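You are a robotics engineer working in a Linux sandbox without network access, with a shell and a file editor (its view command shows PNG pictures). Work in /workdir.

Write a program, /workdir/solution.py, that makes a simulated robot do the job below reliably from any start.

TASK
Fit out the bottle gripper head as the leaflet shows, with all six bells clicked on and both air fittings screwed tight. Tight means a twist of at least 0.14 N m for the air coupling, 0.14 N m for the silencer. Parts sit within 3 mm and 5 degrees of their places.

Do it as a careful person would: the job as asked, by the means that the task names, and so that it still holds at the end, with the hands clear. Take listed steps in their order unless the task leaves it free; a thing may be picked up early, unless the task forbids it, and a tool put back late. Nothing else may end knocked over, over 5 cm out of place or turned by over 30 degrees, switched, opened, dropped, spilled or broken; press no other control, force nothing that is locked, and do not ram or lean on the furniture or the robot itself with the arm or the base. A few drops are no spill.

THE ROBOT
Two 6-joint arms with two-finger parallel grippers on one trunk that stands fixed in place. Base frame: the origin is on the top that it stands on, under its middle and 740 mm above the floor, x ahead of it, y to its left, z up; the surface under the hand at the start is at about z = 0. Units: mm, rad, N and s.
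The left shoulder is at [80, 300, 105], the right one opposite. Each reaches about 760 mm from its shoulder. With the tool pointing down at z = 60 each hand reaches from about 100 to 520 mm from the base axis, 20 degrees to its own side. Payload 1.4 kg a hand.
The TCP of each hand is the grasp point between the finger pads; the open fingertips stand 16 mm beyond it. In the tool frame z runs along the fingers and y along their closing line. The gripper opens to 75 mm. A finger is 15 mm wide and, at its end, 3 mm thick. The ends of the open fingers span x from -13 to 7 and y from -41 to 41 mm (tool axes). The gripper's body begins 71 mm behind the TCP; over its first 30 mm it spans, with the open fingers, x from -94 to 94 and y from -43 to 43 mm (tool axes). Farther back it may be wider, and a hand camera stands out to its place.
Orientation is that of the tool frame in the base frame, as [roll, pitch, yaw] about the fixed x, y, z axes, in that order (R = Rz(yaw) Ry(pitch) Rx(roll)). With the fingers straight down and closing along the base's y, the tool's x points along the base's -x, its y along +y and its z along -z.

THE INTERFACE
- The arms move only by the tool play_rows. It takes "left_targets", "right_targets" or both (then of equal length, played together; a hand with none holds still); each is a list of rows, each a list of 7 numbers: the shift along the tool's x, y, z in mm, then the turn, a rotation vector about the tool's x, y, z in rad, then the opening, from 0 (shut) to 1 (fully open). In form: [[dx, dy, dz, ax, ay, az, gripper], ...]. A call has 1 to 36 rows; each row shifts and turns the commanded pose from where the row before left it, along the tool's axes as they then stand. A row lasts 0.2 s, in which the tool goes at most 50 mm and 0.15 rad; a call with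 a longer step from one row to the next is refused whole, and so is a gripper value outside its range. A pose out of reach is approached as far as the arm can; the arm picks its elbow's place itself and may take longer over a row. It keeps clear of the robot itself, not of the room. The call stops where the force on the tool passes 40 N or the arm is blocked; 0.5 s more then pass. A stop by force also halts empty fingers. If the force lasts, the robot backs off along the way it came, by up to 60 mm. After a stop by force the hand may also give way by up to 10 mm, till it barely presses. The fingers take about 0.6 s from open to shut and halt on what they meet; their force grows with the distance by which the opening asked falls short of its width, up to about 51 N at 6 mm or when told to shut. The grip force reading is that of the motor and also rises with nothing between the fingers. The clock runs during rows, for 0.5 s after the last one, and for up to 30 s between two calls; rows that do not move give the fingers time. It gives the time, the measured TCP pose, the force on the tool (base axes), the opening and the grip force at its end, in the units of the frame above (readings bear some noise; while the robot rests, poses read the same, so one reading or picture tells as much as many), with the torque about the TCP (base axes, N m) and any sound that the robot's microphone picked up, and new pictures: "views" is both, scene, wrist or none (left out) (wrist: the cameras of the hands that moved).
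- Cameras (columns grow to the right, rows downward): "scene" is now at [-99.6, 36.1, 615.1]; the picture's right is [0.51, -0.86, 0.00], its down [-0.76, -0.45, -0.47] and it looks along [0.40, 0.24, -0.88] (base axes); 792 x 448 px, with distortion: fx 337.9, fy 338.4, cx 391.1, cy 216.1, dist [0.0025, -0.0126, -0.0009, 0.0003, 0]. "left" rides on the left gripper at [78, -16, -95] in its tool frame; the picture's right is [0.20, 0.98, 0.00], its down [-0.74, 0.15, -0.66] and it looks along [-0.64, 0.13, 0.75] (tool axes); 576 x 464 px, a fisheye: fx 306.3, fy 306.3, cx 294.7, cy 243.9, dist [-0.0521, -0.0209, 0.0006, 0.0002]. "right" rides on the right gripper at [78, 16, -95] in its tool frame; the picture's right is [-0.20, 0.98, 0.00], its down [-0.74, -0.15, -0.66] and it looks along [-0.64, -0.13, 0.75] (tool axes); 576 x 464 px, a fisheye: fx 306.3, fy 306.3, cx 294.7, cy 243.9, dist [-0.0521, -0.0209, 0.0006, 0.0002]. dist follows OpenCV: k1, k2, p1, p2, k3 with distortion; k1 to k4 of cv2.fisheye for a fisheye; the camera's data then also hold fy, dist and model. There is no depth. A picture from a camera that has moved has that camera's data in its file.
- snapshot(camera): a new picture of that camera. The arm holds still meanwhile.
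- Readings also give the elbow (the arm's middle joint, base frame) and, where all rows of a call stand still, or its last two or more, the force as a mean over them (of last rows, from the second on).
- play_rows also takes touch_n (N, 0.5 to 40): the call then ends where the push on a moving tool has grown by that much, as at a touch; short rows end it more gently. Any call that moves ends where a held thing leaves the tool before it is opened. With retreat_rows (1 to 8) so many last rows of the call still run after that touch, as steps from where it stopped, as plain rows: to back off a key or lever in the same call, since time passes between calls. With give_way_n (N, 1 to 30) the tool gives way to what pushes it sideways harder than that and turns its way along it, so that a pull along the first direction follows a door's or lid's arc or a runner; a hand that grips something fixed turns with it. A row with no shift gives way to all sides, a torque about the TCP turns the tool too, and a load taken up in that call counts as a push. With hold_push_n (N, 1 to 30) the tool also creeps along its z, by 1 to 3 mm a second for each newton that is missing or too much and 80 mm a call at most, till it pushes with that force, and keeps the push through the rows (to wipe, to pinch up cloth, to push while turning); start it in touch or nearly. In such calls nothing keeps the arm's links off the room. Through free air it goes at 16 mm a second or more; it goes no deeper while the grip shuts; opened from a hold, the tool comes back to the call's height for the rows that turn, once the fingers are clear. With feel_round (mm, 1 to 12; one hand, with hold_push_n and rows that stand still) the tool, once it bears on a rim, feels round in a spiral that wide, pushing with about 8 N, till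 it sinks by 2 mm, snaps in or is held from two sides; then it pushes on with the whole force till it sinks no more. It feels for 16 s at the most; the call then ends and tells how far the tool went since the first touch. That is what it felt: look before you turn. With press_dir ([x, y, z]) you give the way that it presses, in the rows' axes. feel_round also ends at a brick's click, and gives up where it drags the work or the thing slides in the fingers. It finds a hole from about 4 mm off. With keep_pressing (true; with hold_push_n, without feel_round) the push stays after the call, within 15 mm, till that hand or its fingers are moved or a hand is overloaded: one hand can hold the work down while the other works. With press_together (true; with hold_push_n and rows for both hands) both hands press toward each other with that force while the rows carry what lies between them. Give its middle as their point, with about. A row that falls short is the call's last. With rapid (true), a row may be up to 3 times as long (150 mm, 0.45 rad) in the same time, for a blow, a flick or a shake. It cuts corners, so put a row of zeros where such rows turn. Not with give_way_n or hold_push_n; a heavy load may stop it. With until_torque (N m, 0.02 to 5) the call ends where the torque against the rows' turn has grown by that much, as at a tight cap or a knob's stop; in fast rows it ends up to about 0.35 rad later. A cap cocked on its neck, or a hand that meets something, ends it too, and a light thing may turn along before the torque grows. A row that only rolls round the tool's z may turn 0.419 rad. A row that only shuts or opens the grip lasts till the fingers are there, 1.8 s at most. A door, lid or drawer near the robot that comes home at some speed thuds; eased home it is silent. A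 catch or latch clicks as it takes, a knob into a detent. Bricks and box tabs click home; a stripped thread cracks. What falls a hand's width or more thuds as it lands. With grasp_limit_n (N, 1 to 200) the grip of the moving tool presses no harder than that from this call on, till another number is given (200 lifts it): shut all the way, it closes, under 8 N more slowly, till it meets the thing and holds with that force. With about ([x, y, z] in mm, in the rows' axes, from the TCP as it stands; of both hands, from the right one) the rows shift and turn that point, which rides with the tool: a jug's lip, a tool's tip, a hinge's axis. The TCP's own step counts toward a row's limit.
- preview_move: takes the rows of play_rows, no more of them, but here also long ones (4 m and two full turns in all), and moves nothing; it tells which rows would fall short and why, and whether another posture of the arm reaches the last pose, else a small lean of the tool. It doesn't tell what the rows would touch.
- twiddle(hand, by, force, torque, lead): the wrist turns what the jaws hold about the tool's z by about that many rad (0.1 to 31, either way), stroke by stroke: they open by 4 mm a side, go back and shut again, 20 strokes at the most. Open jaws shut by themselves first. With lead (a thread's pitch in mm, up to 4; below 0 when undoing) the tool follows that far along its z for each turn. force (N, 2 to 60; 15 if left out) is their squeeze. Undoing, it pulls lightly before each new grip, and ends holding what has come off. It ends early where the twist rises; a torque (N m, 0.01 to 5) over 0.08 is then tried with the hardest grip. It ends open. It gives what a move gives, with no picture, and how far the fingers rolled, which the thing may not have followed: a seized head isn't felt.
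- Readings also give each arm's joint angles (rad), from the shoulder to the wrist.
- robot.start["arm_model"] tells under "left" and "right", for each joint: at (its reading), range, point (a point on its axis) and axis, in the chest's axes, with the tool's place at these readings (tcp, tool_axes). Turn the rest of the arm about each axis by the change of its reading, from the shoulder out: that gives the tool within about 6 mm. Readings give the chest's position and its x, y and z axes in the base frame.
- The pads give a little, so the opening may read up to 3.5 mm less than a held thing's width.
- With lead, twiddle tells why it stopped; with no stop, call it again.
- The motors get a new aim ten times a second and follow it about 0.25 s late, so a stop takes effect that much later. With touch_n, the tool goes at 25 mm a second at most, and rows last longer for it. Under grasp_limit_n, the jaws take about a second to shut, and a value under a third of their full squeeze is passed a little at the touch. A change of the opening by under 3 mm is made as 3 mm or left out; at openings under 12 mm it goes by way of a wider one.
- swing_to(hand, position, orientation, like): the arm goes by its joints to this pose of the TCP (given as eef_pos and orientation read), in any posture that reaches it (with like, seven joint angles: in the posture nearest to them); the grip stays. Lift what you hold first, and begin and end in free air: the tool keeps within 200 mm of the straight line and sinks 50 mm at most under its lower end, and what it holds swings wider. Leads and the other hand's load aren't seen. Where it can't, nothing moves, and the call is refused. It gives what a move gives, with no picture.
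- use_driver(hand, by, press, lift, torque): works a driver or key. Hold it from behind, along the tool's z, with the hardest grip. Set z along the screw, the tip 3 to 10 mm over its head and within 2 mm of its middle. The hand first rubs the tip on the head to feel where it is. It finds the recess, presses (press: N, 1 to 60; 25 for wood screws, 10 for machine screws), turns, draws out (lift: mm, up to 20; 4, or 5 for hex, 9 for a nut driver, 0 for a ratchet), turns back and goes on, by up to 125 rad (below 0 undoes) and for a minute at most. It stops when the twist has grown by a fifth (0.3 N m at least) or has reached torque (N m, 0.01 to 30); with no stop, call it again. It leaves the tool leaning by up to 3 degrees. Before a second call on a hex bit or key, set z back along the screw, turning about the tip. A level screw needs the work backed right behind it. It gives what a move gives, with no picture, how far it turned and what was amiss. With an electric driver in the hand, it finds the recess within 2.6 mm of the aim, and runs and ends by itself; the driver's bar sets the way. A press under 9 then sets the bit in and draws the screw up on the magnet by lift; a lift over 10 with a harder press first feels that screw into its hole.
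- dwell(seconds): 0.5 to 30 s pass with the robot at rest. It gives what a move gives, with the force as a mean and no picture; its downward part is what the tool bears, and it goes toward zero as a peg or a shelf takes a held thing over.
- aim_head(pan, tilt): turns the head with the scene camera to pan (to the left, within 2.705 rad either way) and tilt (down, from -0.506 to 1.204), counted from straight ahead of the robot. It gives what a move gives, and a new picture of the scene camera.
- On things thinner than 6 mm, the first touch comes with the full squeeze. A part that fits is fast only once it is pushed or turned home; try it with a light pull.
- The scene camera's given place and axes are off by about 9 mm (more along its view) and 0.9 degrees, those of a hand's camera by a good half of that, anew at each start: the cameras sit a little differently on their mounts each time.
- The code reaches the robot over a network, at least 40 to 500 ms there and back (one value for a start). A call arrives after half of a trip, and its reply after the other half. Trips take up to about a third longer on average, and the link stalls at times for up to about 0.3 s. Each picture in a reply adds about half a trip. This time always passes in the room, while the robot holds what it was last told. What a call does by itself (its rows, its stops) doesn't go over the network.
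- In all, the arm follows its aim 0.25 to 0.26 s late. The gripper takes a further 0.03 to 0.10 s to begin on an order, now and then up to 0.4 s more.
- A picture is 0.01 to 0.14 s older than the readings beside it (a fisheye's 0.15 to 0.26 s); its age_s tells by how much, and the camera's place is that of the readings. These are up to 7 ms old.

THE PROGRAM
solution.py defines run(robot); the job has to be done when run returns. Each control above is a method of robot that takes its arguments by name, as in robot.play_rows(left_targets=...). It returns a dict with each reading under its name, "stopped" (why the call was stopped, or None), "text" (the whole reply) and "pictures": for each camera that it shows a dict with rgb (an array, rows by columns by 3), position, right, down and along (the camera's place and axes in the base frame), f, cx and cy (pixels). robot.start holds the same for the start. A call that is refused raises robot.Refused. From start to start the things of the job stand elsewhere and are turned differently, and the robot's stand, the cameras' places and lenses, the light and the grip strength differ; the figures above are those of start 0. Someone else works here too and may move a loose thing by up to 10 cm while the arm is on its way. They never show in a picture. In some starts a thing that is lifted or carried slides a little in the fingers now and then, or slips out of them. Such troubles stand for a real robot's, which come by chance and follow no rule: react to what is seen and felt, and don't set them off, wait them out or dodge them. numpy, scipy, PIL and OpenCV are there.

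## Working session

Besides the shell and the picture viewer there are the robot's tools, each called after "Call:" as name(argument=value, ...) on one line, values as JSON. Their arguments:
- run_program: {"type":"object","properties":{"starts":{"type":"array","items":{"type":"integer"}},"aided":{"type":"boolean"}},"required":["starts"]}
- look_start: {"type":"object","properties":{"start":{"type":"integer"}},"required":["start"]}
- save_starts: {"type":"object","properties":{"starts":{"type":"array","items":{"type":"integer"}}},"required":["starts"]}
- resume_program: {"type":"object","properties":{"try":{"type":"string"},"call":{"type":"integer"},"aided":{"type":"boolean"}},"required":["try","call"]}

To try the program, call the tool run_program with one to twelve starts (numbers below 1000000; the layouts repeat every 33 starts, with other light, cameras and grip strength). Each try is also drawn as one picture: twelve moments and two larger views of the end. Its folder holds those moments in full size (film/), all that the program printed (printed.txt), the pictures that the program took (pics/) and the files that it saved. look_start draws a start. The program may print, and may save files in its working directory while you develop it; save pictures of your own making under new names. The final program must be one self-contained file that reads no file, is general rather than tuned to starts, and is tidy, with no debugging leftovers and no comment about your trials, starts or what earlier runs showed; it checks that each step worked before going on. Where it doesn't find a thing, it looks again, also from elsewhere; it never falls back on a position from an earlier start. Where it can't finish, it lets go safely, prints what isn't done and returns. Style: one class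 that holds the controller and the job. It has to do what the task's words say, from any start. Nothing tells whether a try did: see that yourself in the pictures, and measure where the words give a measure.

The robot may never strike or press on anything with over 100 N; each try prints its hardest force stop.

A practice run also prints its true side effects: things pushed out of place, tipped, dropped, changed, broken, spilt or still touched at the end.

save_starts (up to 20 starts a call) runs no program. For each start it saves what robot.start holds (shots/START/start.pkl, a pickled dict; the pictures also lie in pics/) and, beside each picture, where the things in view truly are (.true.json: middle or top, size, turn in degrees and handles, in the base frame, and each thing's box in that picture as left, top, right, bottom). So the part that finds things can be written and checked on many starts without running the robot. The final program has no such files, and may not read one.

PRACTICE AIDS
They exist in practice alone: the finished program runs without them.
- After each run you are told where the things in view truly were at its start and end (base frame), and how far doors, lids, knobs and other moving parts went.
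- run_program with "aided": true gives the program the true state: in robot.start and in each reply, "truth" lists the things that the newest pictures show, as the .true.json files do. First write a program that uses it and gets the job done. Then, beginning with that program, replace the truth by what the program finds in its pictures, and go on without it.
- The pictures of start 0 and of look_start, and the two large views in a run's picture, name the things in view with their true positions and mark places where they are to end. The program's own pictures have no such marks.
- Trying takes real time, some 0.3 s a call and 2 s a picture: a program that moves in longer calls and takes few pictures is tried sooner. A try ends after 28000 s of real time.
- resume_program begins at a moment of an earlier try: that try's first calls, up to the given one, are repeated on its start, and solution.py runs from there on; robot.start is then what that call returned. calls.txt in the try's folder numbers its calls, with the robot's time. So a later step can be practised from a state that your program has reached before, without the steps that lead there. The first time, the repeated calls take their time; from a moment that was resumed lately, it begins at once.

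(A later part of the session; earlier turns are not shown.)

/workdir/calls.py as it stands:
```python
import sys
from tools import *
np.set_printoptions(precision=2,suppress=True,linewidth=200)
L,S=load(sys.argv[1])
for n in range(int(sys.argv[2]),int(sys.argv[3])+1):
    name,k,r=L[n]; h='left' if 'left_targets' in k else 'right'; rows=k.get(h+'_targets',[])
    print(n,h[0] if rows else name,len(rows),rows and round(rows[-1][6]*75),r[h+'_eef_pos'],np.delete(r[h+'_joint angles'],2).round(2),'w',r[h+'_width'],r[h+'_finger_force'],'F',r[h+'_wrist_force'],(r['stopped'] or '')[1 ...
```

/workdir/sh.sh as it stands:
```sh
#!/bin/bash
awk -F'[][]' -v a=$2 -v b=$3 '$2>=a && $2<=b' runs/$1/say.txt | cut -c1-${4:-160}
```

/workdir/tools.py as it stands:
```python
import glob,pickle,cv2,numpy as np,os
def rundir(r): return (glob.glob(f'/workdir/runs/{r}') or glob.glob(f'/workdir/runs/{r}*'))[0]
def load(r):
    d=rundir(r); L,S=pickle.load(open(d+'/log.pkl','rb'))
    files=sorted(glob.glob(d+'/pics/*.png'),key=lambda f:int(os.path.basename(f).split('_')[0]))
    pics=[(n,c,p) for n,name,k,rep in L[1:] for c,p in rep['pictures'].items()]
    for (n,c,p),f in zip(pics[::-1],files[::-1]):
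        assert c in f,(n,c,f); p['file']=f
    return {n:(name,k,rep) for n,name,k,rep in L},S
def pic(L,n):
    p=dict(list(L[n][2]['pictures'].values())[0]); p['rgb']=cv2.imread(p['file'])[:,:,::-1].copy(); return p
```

Call:
run_program(starts=[0,1,2,5,6,7,8,12,19,21,22,27])

```text
start 0: the program ran to its end; ended at 1193 s after 683 calls; force stops 0; side effects: none; picture: runs/018_start0/film.png
truly, at the start (base frame, mm): centring pin middle [262.0, 23.0, 18.0], turned -83.0 degrees; rubber sleeve middle [273.0, -50.0, 17.0], turned 67.0 degrees; centring pin middle [495.0, 17.0, 18.0], turned -34.0 degrees; rubber sleeve middle [159.0, 143.0, 17.0], turned 38.0 degrees; centring pin middle [371.0, -103.0, 18.0], turned 16.0 degrees; rubber sleeve middle [235.0, -135.0, 17.0], turned -9.0 degrees; centring pin middle [496.0, 157.0, 18.0], turned -106.0 degrees; rubber sleeve middle [416.0, 244.0, 17.0], turned 14.0 degrees; centring pin middle [358.0, 44.0, 18.0], turned 161.0 degrees; rubber sleeve middle [508.0, -55.0, 17.0], turned 129.0 degrees; centring pin middle [628.0, -50.0, 18.0], turned 151.0 degrees; rubber sleeve middle [308.0, -233.0, 17.0], turned 124.0 degrees; guide bell middle [69.0, 460.0, 25.0], turned 95.0 degrees; guide bell middle [439.0, 723.0, 25.0], turned 56.0 degrees; guide bell middle [243.0, 590.0, 25.0], turned 74.0 degrees; guide bell middle [351.0, 447.0, 25.0], turned 139.0 degrees
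truly, at the end (base frame, mm): rubber sleeve middle [347.0, 168.0, 56.0], turned 102.0 degrees; centring pin middle [264.0, 250.0, 52.0], turned -19.0 degrees; rubber sleeve middle [346.0, 250.0, 56.0], turned 80.0 degrees; centring pin middle [264.0, 168.0, 52.0], turned 46.0 degrees; rubber sleeve middle [264.0, 167.0, 56.0], turned 22.0 degrees; rubber sleeve middle [347.0, 333.0, 56.0], turned 48.0 degrees; rubber sleeve middle [264.0, 333.0, 56.0], turned -93.0 degrees; rubber sleeve middle [264.0, 251.0, 56.0], turned -116.0 degrees; guide bell middle [346.0, 332.0, 71.0], turned -10.0 degrees; guide bell middle [264.0, 167.0, 71.0], turned -20.0 degrees; guide bell middle [264.0, 250.0, 71.0], turned -100.0 degrees; guide bell middle [264.0, 332.0, 71.0], turned 64.0 degrees; guide bell middle [346.0, 250.0, 71.0], turned 132.0 degrees; guide bell middle [346.0, 168.0, 71.0], turned -57.0 degrees; air coupling middle [305.0, 396.0, 62.0], turned -158.0 degrees; silencer middle [305.0, 104.0, 63.0], turned -179.0 degrees
[683] 2 mishaps; The head is fitted out.

start 1: the program ran to its end; ended at 1163 s after 617 calls; force stops 0; side effects: none; picture: runs/018_start1/film.png
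truly, at the start (base frame, mm): centring pin middle [556.0, -590.0, 18.0], turned 35.0 degrees; rubber sleeve middle [380.0, -454.0, 17.0], turned 28.0 degrees; centring pin middle [291.0, -453.0, 18.0], turned 137.0 degrees; rubber sleeve middle [471.0, -615.0, 17.0], turned -130.0 degrees; centring pin middle [219.0, -745.0, 18.0], turned -55.0 degrees; rubber sleeve middle [38.0, -501.0, 17.0], turned -117.0 degrees; centring pin middle [399.0, -317.0, 18.0], turned 161.0 degrees; rubber sleeve middle [63.0, -594.0, 17.0], turned -27.0 degrees; centring pin middle [438.0, -525.0, 18.0], turned -66.0 degrees; rubber sleeve middle [285.0, -538.0, 17.0], turned -135.0 degrees; centring pin middle [434.0, -712.0, 18.0], turned -4.0 degrees; rubber sleeve middle [168.0, -280.0, 17.0], turned 64.0 degrees; guide bell middle [601.0, -28.0, 25.0], turned -31.0 degrees; guide bell middle [251.0, 180.0, 25.0], turned 89.0 degrees; guide bell middle [158.0, -60.0, 25.0], turned -93.0 degrees; guide bell middle [420.0, -223.0, 25.0], turned -88.0 degrees
truly, at the end (base frame, mm): rubber sleeve middle [346.0, -332.0, 56.0], turned 35.0 degrees; rubber sleeve middle [264.0, -332.0, 56.0], turned -102.0 degrees; centring pin middle [264.0, -168.0, 52.0], turned 35.0 degrees; rubber sleeve middle [264.0, -168.0, 56.0], turned -14.0 degrees; rubber sleeve middle [346.0, -250.0, 56.0], turned 64.0 degrees; rubber sleeve middle [347.0, -167.0, 56.0], turned -80.0 degrees; centring pin middle [264.0, -250.0, 52.0], turned 57.0 degrees; rubber sleeve middle [264.0, -250.0, 56.0], turned 10.0 degrees; guide bell middle [264.0, -333.0, 71.0], turned -32.0 degrees; guide bell middle [264.0, -250.0, 71.0], turned 30.0 degrees; guide bell middle [346.0, -250.0, 71.0], turned -138.0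 degrees; guide bell middle [346.0, -167.0, 71.0], turned -73.0 degrees; guide bell middle [264.0, -168.0, 71.0], turned -180.0 degrees; guide bell middle [346.0, -332.0, 71.0], turned -69.0 degrees; air coupling middle [305.0, -104.0, 62.0], turned -151.0 degrees; silencer middle [305.0, -396.0, 63.0], turned 164.0 degrees
[617] 0 mishaps; The head is fitted out.

start 2: the program ran to its end; ended at 1304 s after 710 calls; force stops 0; side effects: none; picture: runs/018_start2/film.png
truly, at the start (base frame, mm): centring pin middle [139.0, 236.0, 18.0], turned -26.0 degrees; rubber sleeve middle [211.0, 300.0, 17.0], turned 108.0 degrees; centring pin middle [614.0, -23.0, 18.0], turned -163.0 degrees; rubber sleeve middle [414.0, 198.0, 17.0], turned 172.0 degrees; centring pin middle [565.0, -90.0, 18.0], turned -170.0 degrees; rubber sleeve middle [80.0, -96.0, 17.0], turned -129.0 degrees; centring pin middle [416.0, -35.0, 18.0], turned 72.0 degrees; rubber sleeve middle [520.0, -9.0, 17.0], turned -37.0 degrees; centring pin middle [396.0, -182.0, 18.0], turned -9.0 degrees; rubber sleeve middle [230.0, -69.0, 17.0], turned -124.0 degrees; centring pin middle [89.0, 2.0, 18.0], turned 35.0 degrees; rubber sleeve middle [312.0, -47.0, 17.0], turned 62.0 degrees; guide bell middle [309.0, 504.0, 25.0], turned 14.0 degrees; guide bell middle [411.0, 473.0, 25.0], turned -102.0 degrees; guide bell middle [547.0, 556.0, 25.0], turned 144.0 degrees; guide bell middle [152.0, 636.0, 25.0], turned 20.0 degrees
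truly, at the end (base frame, mm): centring pin middle [346.0, 167.0, 52.0], turned -40.0 degrees; rubber sleeve middle [264.0, 332.0, 56.0], turned 69.0 degrees; rubber sleeve middle [347.0, 250.0, 56.0], turned -166.0 degrees; centring pin middle [264.0, 250.0, 52.0], turned -80.0 degrees; rubber sleeve middle [264.0, 250.0, 56.0], turned -57.0 degrees; rubber sleeve middle [264.0, 168.0, 56.0], turned -11.0 degrees; centring pin middle [263.0, 168.0, 52.0], turned 35.0 degrees; rubber sleeve middle [346.0, 167.0, 56.0], turned -69.0 degrees; rubber sleeve middle [346.0, 333.0, 56.0], turned 126.0 degrees; guide bell middle [346.0, 250.0, 71.0], turned -31.0 degrees; guide bell middle [346.0, 167.0, 71.0], turned -162.0 degrees; guide bell middle [264.0, 332.0, 71.0], turned 129.0 degrees; guide bell middle [264.0, 167.0, 71.0], turned -85.0 degrees; guide bell middle [346.0, 333.0, 71.0], turned 46.0 degrees; guide bell middle [264.0, 250.0, 71.0], turned 77.0 degrees; air coupling middle [305.0, 396.0, 62.0], turned -165.0 degrees
[710] 1 mishaps; The head is fitted out.

start 5: the program ran to its end; ended at 1145 s after 635 calls; force stops 0; side effects: none; picture: runs/018_start5/film.png
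truly, at the start (base frame, mm): centring pin middle [217.0, -167.0, 18.0], turned -124.0 degrees; rubber sleeve middle [171.0, 92.0, 17.0], turned -107.0 degrees; centring pin middle [457.0, -11.0, 18.0], turned 122.0 degrees; rubber sleeve middle [330.0, -441.0, 17.0], turned 121.0 degrees; centring pin middle [342.0, -328.0, 18.0], turned -24.0 degrees; rubber sleeve middle [654.0, -252.0, 17.0], turned -176.0 degrees; centring pin middle [354.0, -222.0, 18.0], turned -21.0 degrees; rubber sleeve middle [248.0, -249.0, 17.0], turned 153.0 degrees; centring pin middle [445.0, -307.0, 18.0], turned -124.0 degrees; rubber sleeve middle [478.0, -163.0, 17.0], turned -95.0 degrees; centring pin middle [364.0, -128.0, 18.0], turned -150.0 degrees; rubber sleeve middle [468.0, -389.0, 17.0], turned 96.0 degrees; guide bell middle [463.0, 381.0, 25.0], turned -48.0 degrees; guide bell middle [95.0, 112.0, 25.0], turned 81.0 degrees; guide bell middle [274.0, 424.0, 25.0], turned -103.0 degrees; guide bell middle [424.0, 118.0, 25.0], turned 129.0 degrees
truly, at the end (base frame, mm): rubber sleeve middle [347.0, -33.0, 56.0], turned -91.0 degrees; centring pin middle [264.0, 133.0, 52.0], turned 153.0 degrees; rubber sleeve middle [347.0, 50.0, 56.0], turned -168.0 degrees; centring pin middle [264.0, 50.0, 52.0], turned 36.0 degrees; rubber sleeve middle [263.0, -33.0, 56.0], turned -118.0 degrees; rubber sleeve middle [264.0, 50.0, 56.0], turned 178.0 degrees; rubber sleeve middle [346.0, 132.0, 56.0], turned -62.0 degrees; centring pin middle [263.0, -32.0, 52.0], turned -138.0 degrees; rubber sleeve middle [263.0, 133.0, 56.0], turned 149.0 degrees; guide bell middle [264.0, -33.0, 71.0], turned -108.0 degrees; guide bell middle [346.0, 50.0, 71.0], turned 35.0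 degrees; guide bell middle [346.0, -33.0, 71.0], turned -179.0 degrees; guide bell middle [346.0, 133.0, 71.0], turned 173.0 degrees; guide bell middle [264.0, 50.0, 71.0], turned -91.0 degrees; guide bell middle [264.0, 132.0, 71.0], turned -109.0 degrees; air coupling middle [305.0, 196.0, 62.0], turned -40.0 degrees
[635] 0 mishaps; The head is fitted out.

start 6: the program ran to its end; ended at 1316 s after 674 calls; force stops 0; side effects: none; picture: runs/018_start6/film.png
truly, at the start (base frame, mm): centring pin middle [281.0, -260.0, 18.0], turned 99.0 degrees; rubber sleeve middle [127.0, -36.0, 17.0], turned 22.0 degrees; centring pin middle [354.0, -128.0, 18.0], turned 168.0 degrees; rubber sleeve middle [488.0, -81.0, 17.0], turned -81.0 degrees; centring pin middle [131.0, -199.0, 18.0], turned 105.0 degrees; rubber sleeve middle [362.0, -397.0, 17.0], turned -106.0 degrees; centring pin middle [500.0, -11.0, 18.0], turned 147.0 degrees; rubber sleeve middle [465.0, -431.0, 17.0], turned -5.0 degrees; centring pin middle [430.0, -251.0, 18.0], turned 50.0 degrees; rubber sleeve middle [577.0, -202.0, 17.0], turned -69.0 degrees; centring pin middle [180.0, -428.0, 18.0], turned 148.0 degrees; rubber sleeve middle [540.0, -309.0, 17.0], turned 123.0 degrees; guide bell middle [163.0, 127.0, 25.0], turned -163.0 degrees; guide bell middle [160.0, 219.0, 25.0], turned -147.0 degrees; guide bell middle [277.0, 580.0, 25.0], turned 61.0 degrees; guide bell middle [296.0, 442.0, 25.0], turned 76.0 degrees
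truly, at the end (base frame, mm): rubber sleeve middle [346.0, 51.0, 56.0], turned -7.0 degrees; centring pin middle [263.0, -32.0, 52.0], turned -72.0 degrees; rubber sleeve middle [264.0, 133.0, 56.0], turned -53.0 degrees; rubber sleeve middle [263.0, 50.0, 56.0], turned -38.0 degrees; rubber sleeve middle [346.0, -33.0, 56.0], turned 47.0 degrees; centring pin middle [263.0, 133.0, 52.0], turned 110.0 degrees; rubber sleeve middle [264.0, -32.0, 56.0], turned -26.0 degrees; centring pin middle [264.0, 50.0, 52.0], turned -76.0 degrees; rubber sleeve middle [347.0, 132.0, 56.0], turned -179.0 degrees; guide bell middle [346.0, 50.0, 71.0], turned 167.0 degrees; guide bell middle [346.0, 132.0, 71.0], turned -148.0 degrees; guide bell middle [264.0, 50.0, 71.0], turned -43.0 degrees; guide bell middle [264.0, -33.0, 71.0], turned 1.0 degrees; guide bell middle [346.0, -33.0, 71.0], turned 64.0 degrees; guide bell middle [264.0, 133.0, 71.0], turned -72.0 degrees; air coupling middle [305.0, 196.0, 62.0], turned -42.0 degrees
[674] 1 mishaps; The head is fitted out.

start 7: the program ran to its end; ended at 489 s after 341 calls; force stops 0; side effects: neck sleeve is still touched; picture: runs/018_start7/film.png
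truly, at the start (base frame, mm): centring pin middle [680.0, -212.0, 18.0], turned 25.0 degrees; rubber sleeve middle [786.0, -412.0, 17.0], turned 66.0 degrees; centring pin middle [366.0, -328.0, 18.0], turned 107.0 degrees; rubber sleeve middle [532.0, -377.0, 17.0], turned -119.0 degrees; centring pin middle [283.0, -402.0, 18.0], turned 178.0 degrees; rubber sleeve middle [486.0, -490.0, 17.0], turned -32.0 degrees; centring pin middle [393.0, -494.0, 18.0], turned 112.0 degrees; rubber sleeve middle [626.0, -410.0, 17.0], turned 38.0 degrees; centring pin middle [452.0, -49.0, 18.0], turned 116.0 degrees; rubber sleeve middle [593.0, -101.0, 17.0], turned 136.0 degrees; centring pin middle [727.0, -151.0, 18.0], turned -163.0 degrees; rubber sleeve middle [585.0, -321.0, 17.0], turned 139.0 degrees; guide bell middle [129.0, -25.0, 25.0], turned -28.0 degrees; guide bell middle [270.0, 26.0, 25.0], turned -122.0 degrees; guide bell middle [47.0, 153.0, 25.0], turned -156.0 degrees; guide bell middle [-82.0, -52.0, 25.0], turned -73.0 degrees
truly, at the end (base frame, mm): centring pin middle [364.0, -202.0, 52.0], turned 40.0 degrees; rubber sleeve middle [786.0, -412.0, 17.0], turned 66.0 degrees; centring pin middle [421.0, -144.0, 52.0], turned 125.0 degrees; rubber sleeve middle [421.0, -143.0, 56.0], turned -49.0 degrees; centring pin middle [364.0, -85.0, 52.0], turned -108.0 degrees; rubber sleeve middle [480.0, -202.0, 56.0], turned -16.0 degrees; centring pin middle [480.0, -202.0, 52.0], turned 158.0 degrees; rubber sleeve middle [603.0, -399.0, 11.0], turned 48.0 degrees; centring pin middle [422.0, -261.0, 52.0], turned 101.0 degrees; rubber sleeve middle [576.0, -108.0, 17.0], turned 141.0 degrees; centring pin middle [305.0, -144.0, 52.0], turned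 -148.0 degrees; rubber sleeve middle [608.0, -397.0, 39.0], turned 129.0 degrees; guide bell middle [129.0, -25.0, 25.0], turned -28.0 degrees; guide bell middle [270.0, 26.0, 25.0], turned -122.0 degrees; guide bell middle [47.0, 153.0, 25.0], turned -156.0 degrees; guide bell middle [-82.0, -52.0, 25.0], turned -73.0 degrees
[342] 9 mishaps; on.py", line 1806, in f
    if _LOG[-1][3]['time'] > _CAP or _MISHAPS[0] > _MOST: raise KeyError('cap')
                                                          ^^^^^^^^^^^^^^^^^^^^^
KeyError: 'cap'

start 8: the program ran to its end; ended at 1081 s after 634 calls; force stops 0; side effects: none; picture: runs/018_start8/film.png
truly, at the start (base frame, mm): centring pin middle [164.0, -174.0, 18.0], turned -31.0 degrees; rubber sleeve middle [462.0, 134.0, 17.0], turned 165.0 degrees; centring pin middle [127.0, -94.0, 18.0], turned -32.0 degrees; rubber sleeve middle [354.0, -35.0, 17.0], turned -64.0 degrees; centring pin middle [265.0, -47.0, 18.0], turned 90.0 degrees; rubber sleeve middle [274.0, 26.0, 17.0], turned 121.0 degrees; centring pin middle [391.0, 52.0, 18.0], turned -88.0 degrees; rubber sleeve middle [369.0, -209.0, 17.0], turned 54.0 degrees; centring pin middle [523.0, -224.0, 18.0], turned -82.0 degrees; rubber sleeve middle [480.0, 32.0, 17.0], turned 95.0 degrees; centring pin middle [596.0, -26.0, 18.0], turned -135.0 degrees; rubber sleeve middle [134.0, 101.0, 17.0], turned -79.0 degrees; guide bell middle [446.0, 463.0, 25.0], turned 43.0 degrees; guide bell middle [119.0, 646.0, 25.0], turned 111.0 degrees; guide bell middle [575.0, 590.0, 25.0], turned 102.0 degrees; guide bell middle [448.0, 313.0, 25.0], turned -23.0 degrees
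truly, at the end (base frame, mm): rubber sleeve middle [347.0, 168.0, 56.0], turned 174.0 degrees; centring pin middle [264.0, 168.0, 52.0], turned -47.0 degrees; rubber sleeve middle [264.0, 250.0, 56.0], turned -14.0 degrees; rubber sleeve middle [346.0, 250.0, 56.0], turned 170.0 degrees; rubber sleeve middle [264.0, 168.0, 56.0], turned 100.0 degrees; rubber sleeve middle [264.0, 333.0, 56.0], turned 124.0 degrees; rubber sleeve middle [347.0, 332.0, 56.0], turned -1.0 degrees; guide bell middle [346.0, 167.0, 71.0], turned -2.0 degrees; guide bell middle [264.0, 250.0, 71.0], turned -13.0 degrees; guide bell middle [264.0, 168.0, 71.0], turned 6.0 degrees; guide bell middle [264.0, 333.0, 71.0], turned 87.0 degrees; guide bell middle [346.0, 250.0, 71.0], turned -23.0 degrees; guide bell middle [346.0, 333.0, 71.0], turned 31.0 degrees; air coupling middle [305.0, 396.0, 62.0], turned 36.0 degrees; silencer middle [305.0, 104.0, 63.0], turned 154.0 degrees; pocket pad middle [135.0, -726.0, 39.0], turned -90.0 degrees
[634] 2 mishaps; The head is fitted out.

start 12: the program ran to its end; ended at 1097 s after 616 calls; force stops 0; side effects: none; picture: runs/018_start12/film.png
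truly, at the start (base frame, mm): centring pin middle [236.0, -328.0, 18.0], turned -178.0 degrees; rubber sleeve middle [139.0, -448.0, 17.0], turned -136.0 degrees; centring pin middle [333.0, -618.0, 18.0], turned 158.0 degrees; rubber sleeve middle [419.0, -380.0, 17.0], turned -178.0 degrees; centring pin middle [254.0, -668.0, 18.0], turned -81.0 degrees; rubber sleeve middle [175.0, -324.0, 17.0], turned 9.0 degrees; centring pin middle [308.0, -355.0, 18.0], turned -62.0 degrees; rubber sleeve middle [365.0, -485.0, 17.0], turned -172.0 degrees; centring pin middle [421.0, -548.0, 18.0], turned 161.0 degrees; rubber sleeve middle [438.0, -628.0, 17.0], turned -39.0 degrees; centring pin middle [495.0, -376.0, 18.0], turned 141.0 degrees; rubber sleeve middle [521.0, -464.0, 17.0], turned -161.0 degrees; guide bell middle [198.0, -111.0, 25.0], turned -52.0 degrees; guide bell middle [378.0, 387.0, 25.0], turned 152.0 degrees; guide bell middle [179.0, 221.0, 25.0], turned -155.0 degrees; guide bell middle [475.0, 190.0, 25.0], turned 47.0 degrees
truly, at the end (base frame, mm): centring pin middle [264.0, -233.0, 52.0], turned -58.0 degrees; rubber sleeve middle [264.0, -67.0, 56.0], turned -4.0 degrees; rubber sleeve middle [346.0, -67.0, 56.0], turned -137.0 degrees; rubber sleeve middle [347.0, -232.0, 56.0], turned -28.0 degrees; centring pin middle [264.0, -150.0, 52.0], turned -17.0 degrees; rubber sleeve middle [346.0, -150.0, 56.0], turned -136.0 degrees; centring pin middle [264.0, -67.0, 52.0], turned -124.0 degrees; rubber sleeve middle [264.0, -233.0, 56.0], turned 15.0 degrees; rubber sleeve middle [264.0, -150.0, 56.0], turned -122.0 degrees; guide bell middle [346.0, -150.0, 71.0], turned -37.0 degrees; guide bell middle [264.0, -150.0, 71.0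], turned 77.0 degrees; guide bell middle [346.0, -233.0, 71.0], turned 145.0 degrees; guide bell middle [264.0, -233.0, 71.0], turned -58.0 degrees; guide bell middle [264.0, -67.0, 71.0], turned -102.0 degrees; guide bell middle [346.0, -67.0, 71.0], turned -169.0 degrees; air coupling middle [305.0, -4.0, 62.0], turned 45.0 degrees
[616] 0 mishaps; The head is fitted out.

start 19: the program ran to its end; ended at 1222 s after 677 calls; force stops 0; side effects: none; picture: runs/018_start19/film.png
truly, at the start (base frame, mm): centring pin middle [361.0, -44.0, 18.0], turned 129.0 degrees; rubber sleeve middle [454.0, -102.0, 17.0], turned -180.0 degrees; centring pin middle [548.0, -150.0, 18.0], turned -24.0 degrees; rubber sleeve middle [399.0, 82.0, 17.0], turned 121.0 degrees; centring pin middle [209.0, -109.0, 18.0], turned 16.0 degrees; rubber sleeve middle [246.0, -207.0, 17.0], turned -126.0 degrees; centring pin middle [435.0, -226.0, 18.0], turned -163.0 degrees; rubber sleeve middle [131.0, 195.0, 17.0], turned 105.0 degrees; centring pin middle [429.0, 188.0, 18.0], turned -154.0 degrees; rubber sleeve middle [156.0, 264.0, 17.0], turned 51.0 degrees; centring pin middle [310.0, 73.0, 18.0], turned -18.0 degrees; rubber sleeve middle [641.0, -5.0, 17.0], turned 176.0 degrees; guide bell middle [51.0, 523.0, 25.0], turned 90.0 degrees; guide bell middle [142.0, 422.0, 25.0], turned 19.0 degrees; guide bell middle [300.0, 701.0, 25.0], turned 62.0 degrees; guide bell middle [418.0, 277.0, 25.0], turned 53.0 degrees
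truly, at the end (base frame, mm): rubber sleeve middle [264.0, 168.0, 56.0], turned -148.0 degrees; centring pin middle [264.0, 249.0, 52.0], turned 66.0 degrees; rubber sleeve middle [347.0, 167.0, 56.0], turned 156.0 degrees; rubber sleeve middle [264.0, 250.0, 56.0], turned -102.0 degrees; centring pin middle [264.0, 168.0, 52.0], turned -103.0 degrees; rubber sleeve middle [347.0, 250.0, 56.0], turned 127.0 degrees; centring pin middle [347.0, 167.0, 52.0], turned -170.0 degrees; rubber sleeve middle [347.0, 333.0, 56.0], turned 167.0 degrees; rubber sleeve middle [264.0, 333.0, 56.0], turned -63.0 degrees; guide bell middle [346.0, 167.0, 71.0], turned -30.0 degrees; guide bell middle [264.0, 167.0, 71.0], turned -101.0 degrees; guide bell middle [264.0, 250.0, 71.0], turned -13.0 degrees; guide bell middle [346.0, 332.0, 71.0], turned 52.0 degrees; guide bell middle [264.0, 332.0, 71.0], turned 175.0 degrees; guide bell middle [346.0, 250.0, 71.0], turned -100.0 degrees; air coupling middle [305.0, 396.0, 62.0], turned 58.0 degrees
[677] 2 mishaps; The head is fitted out.

start 21: the program ran to its end; ended at 1195 s after 667 calls; force stops 0; side effects: none; picture: runs/018_start21/film.png
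truly, at the start (base frame, mm): centring pin middle [527.0, -97.0, 18.0], turned 135.0 degrees; rubber sleeve middle [339.0, -495.0, 17.0], turned 140.0 degrees; centring pin middle [648.0, -239.0, 18.0], turned -15.0 degrees; rubber sleeve middle [737.0, -424.0, 17.0], turned -26.0 degrees; centring pin middle [691.0, -352.0, 18.0], turned 8.0 degrees; rubber sleeve middle [610.0, -326.0, 17.0], turned 8.0 degrees; centring pin middle [408.0, -76.0, 18.0], turned 87.0 degrees; rubber sleeve middle [385.0, -388.0, 17.0], turned -58.0 degrees; centring pin middle [489.0, -304.0, 18.0], turned -162.0 degrees; rubber sleeve middle [542.0, -205.0, 17.0], turned -114.0 degrees; centring pin middle [585.0, -544.0, 18.0], turned -166.0 degrees; rubber sleeve middle [518.0, -480.0, 17.0], turned -111.0 degrees; guide bell middle [124.0, 148.0, 25.0], turned -124.0 degrees; guide bell middle [369.0, 5.0, 25.0], turned 106.0 degrees; guide bell middle [-118.0, 86.0, 25.0], turned 78.0 degrees; guide bell middle [-39.0, 200.0, 25.0], turned 1.0 degrees
truly, at the end (base frame, mm): rubber sleeve middle [350.0, -144.0, 56.0], turned -169.0 degrees; rubber sleeve middle [234.0, -144.0, 56.0], turned 27.0 degrees; centring pin middle [234.0, -144.0, 52.0], turned 71.0 degrees; rubber sleeve middle [293.0, -85.0, 56.0], turned -85.0 degrees; centring pin middle [293.0, -85.0, 52.0], turned -74.0 degrees; guide bell middle [234.0, -144.0, 71.0], turned -153.0 degrees; guide bell middle [351.0, -144.0, 71.0], turned 91.0 degrees; guide bell middle [293.0, -202.0, 71.0], turned 154.0 degrees; guide bell middle [351.0, -261.0, 71.0], turned -134.0 degrees; guide bell middle [293.0, -86.0, 71.0], turned 62.0 degrees; guide bell middle [409.0, -202.0, 71.0], turned 165.0 degrees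; air coupling middle [218.0, -70.0, 62.0], turned 54.0 degrees; silencer middle [425.0, -276.0, 63.0], turned -164.0 degrees
[667] 0 mishaps; The head is fitted out.

start 22: the program ran to its end; ended at 1175 s after 749 calls; force stops 0; side effects: none; picture: runs/018_start22/film.png
truly, at the start (base frame, mm): centring pin middle [401.0, -406.0, 18.0], turned -5.0 degrees; rubber sleeve middle [544.0, -261.0, 17.0], turned -1.0 degrees; centring pin middle [760.0, -168.0, 18.0], turned 9.0 degrees; rubber sleeve middle [334.0, -313.0, 17.0], turned 127.0 degrees; centring pin middle [649.0, -272.0, 18.0], turned 113.0 degrees; rubber sleeve middle [707.0, -437.0, 17.0], turned 148.0 degrees; centring pin middle [552.0, -121.0, 18.0], turned 78.0 degrees; rubber sleeve middle [505.0, -469.0, 17.0], turned 38.0 degrees; centring pin middle [696.0, -63.0, 18.0], turned 127.0 degrees; rubber sleeve middle [767.0, -269.0, 17.0], turned 12.0 degrees; centring pin middle [478.0, -212.0, 18.0], turned 30.0 degrees; rubber sleeve middle [725.0, -335.0, 17.0], turned -1.0 degrees; guide bell middle [277.0, -215.0, 25.0], turned 171.0 degrees; guide bell middle [259.0, 301.0, 25.0], turned -60.0 degrees; guide bell middle [463.0, -36.0, 25.0], turned -78.0 degrees; guide bell middle [108.0, 165.0, 25.0], turned 14.0 degrees
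truly, at the end (base frame, mm): rubber sleeve middle [351.0, -73.0, 56.0], turned 19.0 degrees; centring pin middle [293.0, -132.0, 52.0], turned 22.0 degrees; rubber sleeve middle [409.0, -132.0, 56.0], turned 147.0 degrees; rubber sleeve middle [293.0, -132.0, 56.0], turned -167.0 degrees; centring pin middle [293.0, -15.0, 52.0], turned 107.0 degrees; rubber sleeve middle [293.0, -14.0, 56.0], turned 106.0 degrees; centring pin middle [235.0, -73.0, 52.0], turned 157.0 degrees; rubber sleeve middle [234.0, -73.0, 56.0], turned 55.0 degrees; rubber sleeve middle [351.0, -190.0, 56.0], turned 31.0 degrees; guide bell middle [351.0, -73.0, 71.0], turned 164.0 degrees; guide bell middle [293.0, -132.0, 71.0], turned -90.0 degrees; guide bell middle [351.0, -190.0, 71.0], turned -58.0 degrees; guide bell middle [234.0, -73.0, 71.0], turned -93.0 degrees; guide bell middle [293.0, -15.0, 71.0], turned -16.0 degrees; guide bell middle [409.0, -132.0, 71.0], turned 53.0 degrees; air coupling middle [218.0, 1.0, 62.0], turned -73.0 degrees
[749] 1 mishaps; The head is fitted out.

start 27: the program ran to its end; ended at 448 s after 254 calls; force stops 0; side effects: none; picture: runs/018_start27/film.png
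truly, at the start (base frame, mm): centring pin middle [219.0, -262.0, 18.0], turned -26.0 degrees; rubber sleeve middle [317.0, -501.0, 17.0], turned 42.0 degrees; centring pin middle [589.0, -583.0, 18.0], turned 51.0 degrees; rubber sleeve middle [233.0, -656.0, 17.0], turned 50.0 degrees; centring pin middle [473.0, -178.0, 18.0], turned -102.0 degrees; rubber sleeve middle [164.0, -487.0, 17.0], turned 121.0 degrees; centring pin middle [575.0, -511.0, 18.0], turned -51.0 degrees; rubber sleeve middle [231.0, -400.0, 17.0], turned 121.0 degrees; rubber sleeve middle [462.0, -400.0, 17.0], turned -55.0 degrees; centring pin middle [367.0, -386.0, 18.0], turned 158.0 degrees; rubber sleeve middle [479.0, -492.0, 17.0], turned 39.0 degrees; guide bell middle [593.0, 193.0, 25.0], turned 52.0 degrees; guide bell middle [415.0, 132.0, 25.0], turned -156.0 degrees; guide bell middle [417.0, -17.0, 25.0], turned 7.0 degrees; guide bell middle [90.0, 73.0, 25.0], turned -40.0 degrees; guide bell middle [219.0, 334.0, 25.0], turned -161.0 degrees
truly, at the end (base frame, mm): centring pin middle [219.0, -262.0, 18.0], turned -26.0 degrees; rubber sleeve middle [317.0, -501.0, 17.0], turned 42.0 degrees; centring pin middle [264.0, -200.0, 52.0], turned 96.0 degrees; rubber sleeve middle [233.0, -656.0, 17.0], turned 50.0 degrees; centring pin middle [346.0, -118.0, 52.0], turned -87.0 degrees; rubber sleeve middle [164.0, -487.0, 17.0], turned 121.0 degrees; centring pin middle [264.0, -117.0, 52.0], turned 9.0 degrees; rubber sleeve middle [231.0, -400.0, 17.0], turned 121.0 degrees; centring pin middle [347.0, -200.0, 52.0], turned 88.0 degrees; rubber sleeve middle [462.0, -400.0, 17.0], turned -55.0 degrees; centring pin middle [346.0, -282.0, 52.0], turned -112.0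 degrees; rubber sleeve middle [479.0, -492.0, 17.0], turned 39.0 degrees; guide bell middle [593.0, 193.0, 25.0], turned 52.0 degrees; guide bell middle [415.0, 132.0, 25.0], turned -156.0 degrees; guide bell middle [417.0, -17.0, 25.0], turned 7.0 degrees; guide bell middle [90.0, 73.0, 25.0], turned -40.0 degrees
[255] 9 mishaps; on.py", line 1806, in f
    if _LOG[-1][3]['time'] > _CAP or _MISHAPS[0] > _MOST: raise KeyError('cap')
                                                          ^^^^^^^^^^^^^^^^^^^^^
KeyError: 'cap'
```

```bash
cd /workdir; for s in 0 1 2 5 6 7 8 12 19 21 22 27; do echo == $s; grep '!!\|NOT SEATED\|heard\|no plan\|felt\|funnel\|twists' runs/018_start$s/say.txt | grep -v 'fitted out' | cut -c1-150; done
```

```text
== 0
[244]    felt off [-0.8 -0.  -1. ] [-0.4 -0.9  0.5] F [0.4, 0.9, 3.9] Mz 0.0 w 4.3 50.7  T
[373] !! Trying again: a move was stopped: stopped in row 5 (left hand): the held thing left the tool; the commanded pose is now the measured one
[511]    felt off [-2.4  1.8  3.8] [-1.2  0.4  0.6] F [-1.1, 0.1, 0.5] Mz 0.0 w 25.6 51.1  T
[565]   twists [0.25 0.17 0.33 0.42]
[610] !! Trying again: a move was stopped: stopped in row 6 (left hand): the held thing left the tool; the commanded pose is now the measured one
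[678]   twists [0.23 0.23 0.14 0.22 0.41 0.5 ]
== 1
[341]    felt off [-0.4  0.4  0.3] [-0.1  0.1 -0.1] F [-0.7, 1.1, 3.6] Mz -0.02 w 53.1 53.8  T
[514]   twists [0.22 0.21 0.22 0.37 0.4 ]
[552]    felt off [-0.4  0.4 10.4] [-0.3 -0.2 -0.5] F [-2.4, 1.3, 9.0] Mz -0.01 w 25.7 54.2  
[559]    felt off [-1.8  0.6 10.3] [-0.  -0.4 -0.1] F [-0.9, -0.1, 8.2] Mz 0.0 w 25.7 54.5  
[612]   twists [0.17 0.2  0.33 0.3 ]
== 2
[243]    felt off [ 3.5 -2.2 19.7] [ 1.5  2.2 -0.3] F [-0.8, 2.2, 8.3] Mz 0.03 w 4.1 54.8  
[273]    felt off [ 0.1  0.7 15.7] [ 2.2 -1.8 -0.5] F [-2.2, -3.4, 8.7] Mz 0.01 w 4.1 54.6  
[282]    felt off [ 0.1  0.2 -0.1] [-0.7 -0.   0.2] F [-0.7, -1.5, 2.9] Mz 0.02 w 4.1 54.8  T
[490]    felt off [0.  1.1 9.8] [ 0.1  0.1 -0.1] F [0.8, -1.1, 7.7] Mz -0.01 w 25.2 55.0  
[498]    felt off [1.  0.8 9.2] [ 0.2  0.3 -0.4] F [-0.5, -0.5, 7.1] Mz 0.0 w 25.2 55.0  
[505]    felt off [-1.1  0.6  3.5] [ 1.3  1.1 -0.5] F [2.5, 0.8, 3.9] Mz 0.0 w 25.2 55.3  T
[560]   twists [0.22 0.1  0.04 0.21 0.34 0.39]
[612]    felt off [-0.5  1.3  8.3] [-0.2 -0.4 -0.4] F [-0.7, 0.2, 6.4] Mz 0.01 w 25.5 55.1  
[619]    felt off [-1.6  1.3  8.7] [-0.1 -0.6 -0.4] F [1.1, -1.1, 8.8] Mz 0.02 w 25.5 54.9  
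[626]    felt off [-0.8  0.2  8.2] [-0.1 -0.2 -0.9] F [-0.9, 1.3, 7.1] Mz 0.02 w 25.5 54.7  
[627] !! Trying again: a silencer does not go in
[705]   twists [0.12 0.18 0.24 0.35 0.43]
== 5
[518]   twists [0.21 0.21 0.33 0.25 0.24 0.21 0.11 0.31]
[555]    felt off [-0.1 -0.4  9.9] [-0.2 -1.3 -0.3] F [-0.6, -0.6, 10.4] Mz -0.02 w 25.1 53.9  
[563]    felt off [-2.9 -1.1 10. ] [-0.8 -1.  -0.8] F [0.1, -0.3, 11.7] Mz 0.03 w 25.1 53.7  
[571]    felt off [0.9 0.5 4.7] [-0.2 -0.3 -0.5] F [2.9, -5.0, 5.3] Mz 0.07 w 25.1 54.0  T
[630]   twists [0.25 0.21 0.1  0.14 0.35 0.57]
== 6
[174]    felt off [-1.6  0.9  0.7] [-0.7  0.2  0.3] F [-0.4, 0.2, 2.3] Mz 0.03 w 4.2 51.8  T
[299]    felt off [ 0.5 -0.8  0.2] [-0.1 -0.   0. ] F [-0.7, -1.0, 1.9] Mz -0.04 w 53.0 51.8  T
[459]    felt off [ 0.7 -0.2 10.4] [ 0.2 -1.5  0.2] F [-1.6, -0.3, 8.9] Mz -0.03 w 25.8 52.3  
[466]    felt off [0.8 1.4 5.2] [ 0.1  1.3 -0.6] F [2.1, -0.6, 2.4] Mz 0.0 w 25.8 51.8  T
[516]   twists [0.26 0.18 0.34]
[575] silencer no plan, missing 1
[586] heard: thud
[586] !! Trying again: a swing was stopped: stopped in row 8 (left hand): the held thing left the tool; the commanded pose is now the measured one
[669]   twists [0.24 0.24 0.5  0.48]
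== 7
[227]   NOT SEATED? sleeve True
[237] !! Trying again: the fingers missed a sleeve
[250] !! Trying again: the fingers missed a sleeve
[263] !! Trying again: the fingers missed a sleeve
[276] !! Trying again: the fingers missed a sleeve
[289] !! Trying again: the fingers missed a sleeve
[302] !! Trying again: the fingers missed a sleeve
[315] !! Trying again: the fingers missed a sleeve
[328] !! Trying again: the fingers missed a sleeve
[341] !! Trying again: the fingers missed a sleeve
[342] !! Traceback (most recent call last):
== 8
[143] !! Trying again: a pin does not come down to the table
[249]    felt off [-0.5 -0.7 -0.1] [-0.2  0.3  0.8] F [-0.4, -0.3, 3.7] Mz 0.01 w 4.1 54.3  T
[447] !! Trying again: a coupling does not come down to the table
[526]   twists [0.22 0.25 0.2  0.12 0.12 0.13 0.29 0.31]
[629]   twists [0.11 0.21 0.22 0.36 0.33]
== 12
[505]   twists [0.17 0.32 0.2  0.29]
[611]   twists [0.22 0.31 0.22 0.18 0.08 0.3 ]
== 19
[439] heard: thud
[439] !! Trying again: a swing was stopped: stopped in row 11 (left hand): the held thing left the tool; the commanded pose is now the measured one
[490] !! Trying again: a move was stopped: stopped in row 4 (left hand): the held thing left the tool; the commanded pose is now the measured one
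[528]    felt off [-0.7 -0.4  9.9] [ 0.1 -0.8 -1. ] F [-0.7, -0.2, 8.3] Mz 0.01 w 26.0 51.6  
[581]   twists [0.24 0.21 0.39 0.3 ]
[618]    felt off [-0.4  1.   9.4] [-0.4 -0.4  0.3] F [0.3, 0.4, 9.8] Mz 0.02 w 25.2 52.0  
[672]   twists [0.11 0.09 0.2  0.2  0.3  0.38]
== 21
[567]   twists [0.23 0.27 0.36]
[605]    felt off [ 1.1 -1.9  1.2] [ 0.5 -0.6 -1.2] F [3.0, 0.4, 11.5] Mz -0.01 w 25.3 50.4  
[662]   twists [0.2  0.12 0.2  0.26 0.46]
== 22
[500] !! Trying again: a bell does not come down to the table
[634]   twists [0.22 0.22 0.2  0.17 0.33 0.4 ]
[744]   twists [0.22 0.26 0.24 0.19 0.09 0.08 0.3 ]
== 27
[148] !! Trying again: the fingers missed a pin
[161] !! Trying again: the fingers missed a pin
[174] !! Trying again: the fingers missed a pin
[188] !! Trying again: the fingers missed a pin
[201] !! Trying again: the fingers missed a pin
[214] !! Trying again: the fingers missed a pin
[228] !! Trying again: the fingers missed a pin
[241] !! Trying again: the fingers missed a pin
[254] !! Trying again: the fingers missed a pin
[255] !! Traceback (most recent call last):
```

```bash
cd /workdir && ./sh.sh 018_start7 195 252 170; echo; ./sh.sh 018_start27 135 162 170; python3 calls.py 018_start27 144 149
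```

```text
[196]   grip 4.7 59.9 [ 0.69 -0.17  1.66]
[201]   plate [-0.41 -0.53  0.06]
[201]   held [0.52, 0.85] [ 0.09 -0.31 -2.79 -3.8   0.9   1.12]
[203]    over off [-0.2 -0.   1.5] [-0.   0.   0.2] F [1.7, 1.2, 1.6] Mz 0.02 w 4.6 60.0  
[204]    lower off [-0.7  0.2 10.3] [-0.1  0.   0.1] F [2.6, 0.4, 0.1] Mz 0.0 w 4.6 59.8  
[205]    lower off [-0.2  0.4  4.1] [ 0.1 -0.1 -0.1] F [0.1, -0.1, 1.9] Mz -0.02 w 4.6 60.1  
[208]   sits (0.76, array([ 0.25,  0.49, -0.36, -0.17,  0.28,  0.  ]))
[208] sleeve right cost -7.8 [ 585. -329.   -1.] 0 -> [41.26 82.52  0.  ] lean 20 t 305.8
[212]   pick (0.97, array([ 0.49, -0.16,  1.13]))
[215]   grip 4.0 60.2 [-0.08  0.33 -0.86]
[220]   plate [0.05 0.54 0.11]
[220]   held [0.72, 0.93] [ 0.24  0.32 -2.1  -1.84 -0.16  1.09]
[222]    over off [0.  0.7 1.8] [-0.  -0.1  0.4] F [-0.7, -0.3, -0.2] Mz -0.01 w 3.9 60.5  
[223]    lower off [-0.  -0.  16.6] [-0.2  0.2  0.1] F [-1.2, -1.5, -1.2] Mz 0.02 w 3.9 60.0  T
[224]    lower off [ 0.2 -0.9  4.2] [-0.3 -0.2 -0.3] F [0.7, -1.2, 1.4] Mz 0.0 w 3.9 60.1  
[227]   sits (0.27, array([ 0.49,  0.11,  9.66, -0.23,  0.76, -0.  ]))
[227]   NOT SEATED? sleeve True
[227] sleeve right cost -6.0 [ 591. -109.   -1.] 0 -> [-41.26 -82.52   0.  ] lean 29 t 331.1
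[231]   pick (0.75, array([-0.47,  2.04,  1.32]))
[237]   grip 12.2 60.0 [-0.94  0.72  0.85]
[237] !! Trying again: the fingers missed a sleeve
[240] sleeve right cost -5.6 [ 626. -419.    0.] 0 -> [-41.26 -82.52   0.  ] lean 29 t 350.1
[244]   pick (0.92, array([0.23, 2.41, 0.51]))
[250]   grip 10.8 60.0 [-2.34  0.8   0.02]
[250] !! Trying again: the fingers missed a sleeve

[135]    lower off [ 0.2 -0.1  0.7] [-0.1  0.2  0.1] F [0.9, 1.0, 1.2] Mz 0.04 w 12.5 52.8  T
[138]   sits 1.0 0.0
[138] pin right cost 38.6 [ 222. -256.   -0.] 0 -> [ 293. -575.   32.] lean 41 t 255.7
[142]   pick (0.85, array([-1.3 , -1.15, -0.46]))
[148]   grip 0.0 40.6 [-47.46   4.08 -52.43]
[148] !! Trying again: the fingers missed a pin
[151] pin right cost 24.1 [ 220. -257.   -1.] 0 -> [ 293. -576.   33.] lean 38 t 276.7
[155]   pick (0.84, array([-0.09,  0.42, -0.24]))
[161]   grip 0.0 40.8 [-35.01   1.9  -49.6 ]
[161] !! Trying again: the fingers missed a pin
144 r 3 24 [214.6, -262.6, 105.5] [ 0.47 -0.97  2.52  0.96  1.9   0.42] w 22.6 0.1 F [-0.8, 0.9, 0.5]  
145 r 3 24 [214.6, -262.6, 105.4] [ 0.47 -0.97  2.52  0.96  1.9   0.42] w 22.6 0.0 F [0.9, 0.4, 1.1]  
146 r 3 24 [214.6, -262.6, 105.4] [ 0.47 -0.97  2.52  0.96  1.9   0.42] w 22.6 0.0 F [0.6, 1.5, 0.8]  
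147 r 3 24 [214.6, -262.6, 105.3] [ 0.47 -0.97  2.52  0.96  1.9   0.42] w 22.6 0.1 F [-0.4, 0.4, 1.1]  
148 r 1 0 [215.1, -262.1, 104.8] [ 0.47 -0.97  2.52  0.95  1.9   0.42] w 0.0 40.6 F [-0.1, 0.3, 0.8]  
149 r 2 0 [215.1, -262.1, 104.7] [ 0.47 -0.97  2.52  0.95  1.9   0.42] w 0.0 40.3 F [0.8, 0.5, 0.7]  
```

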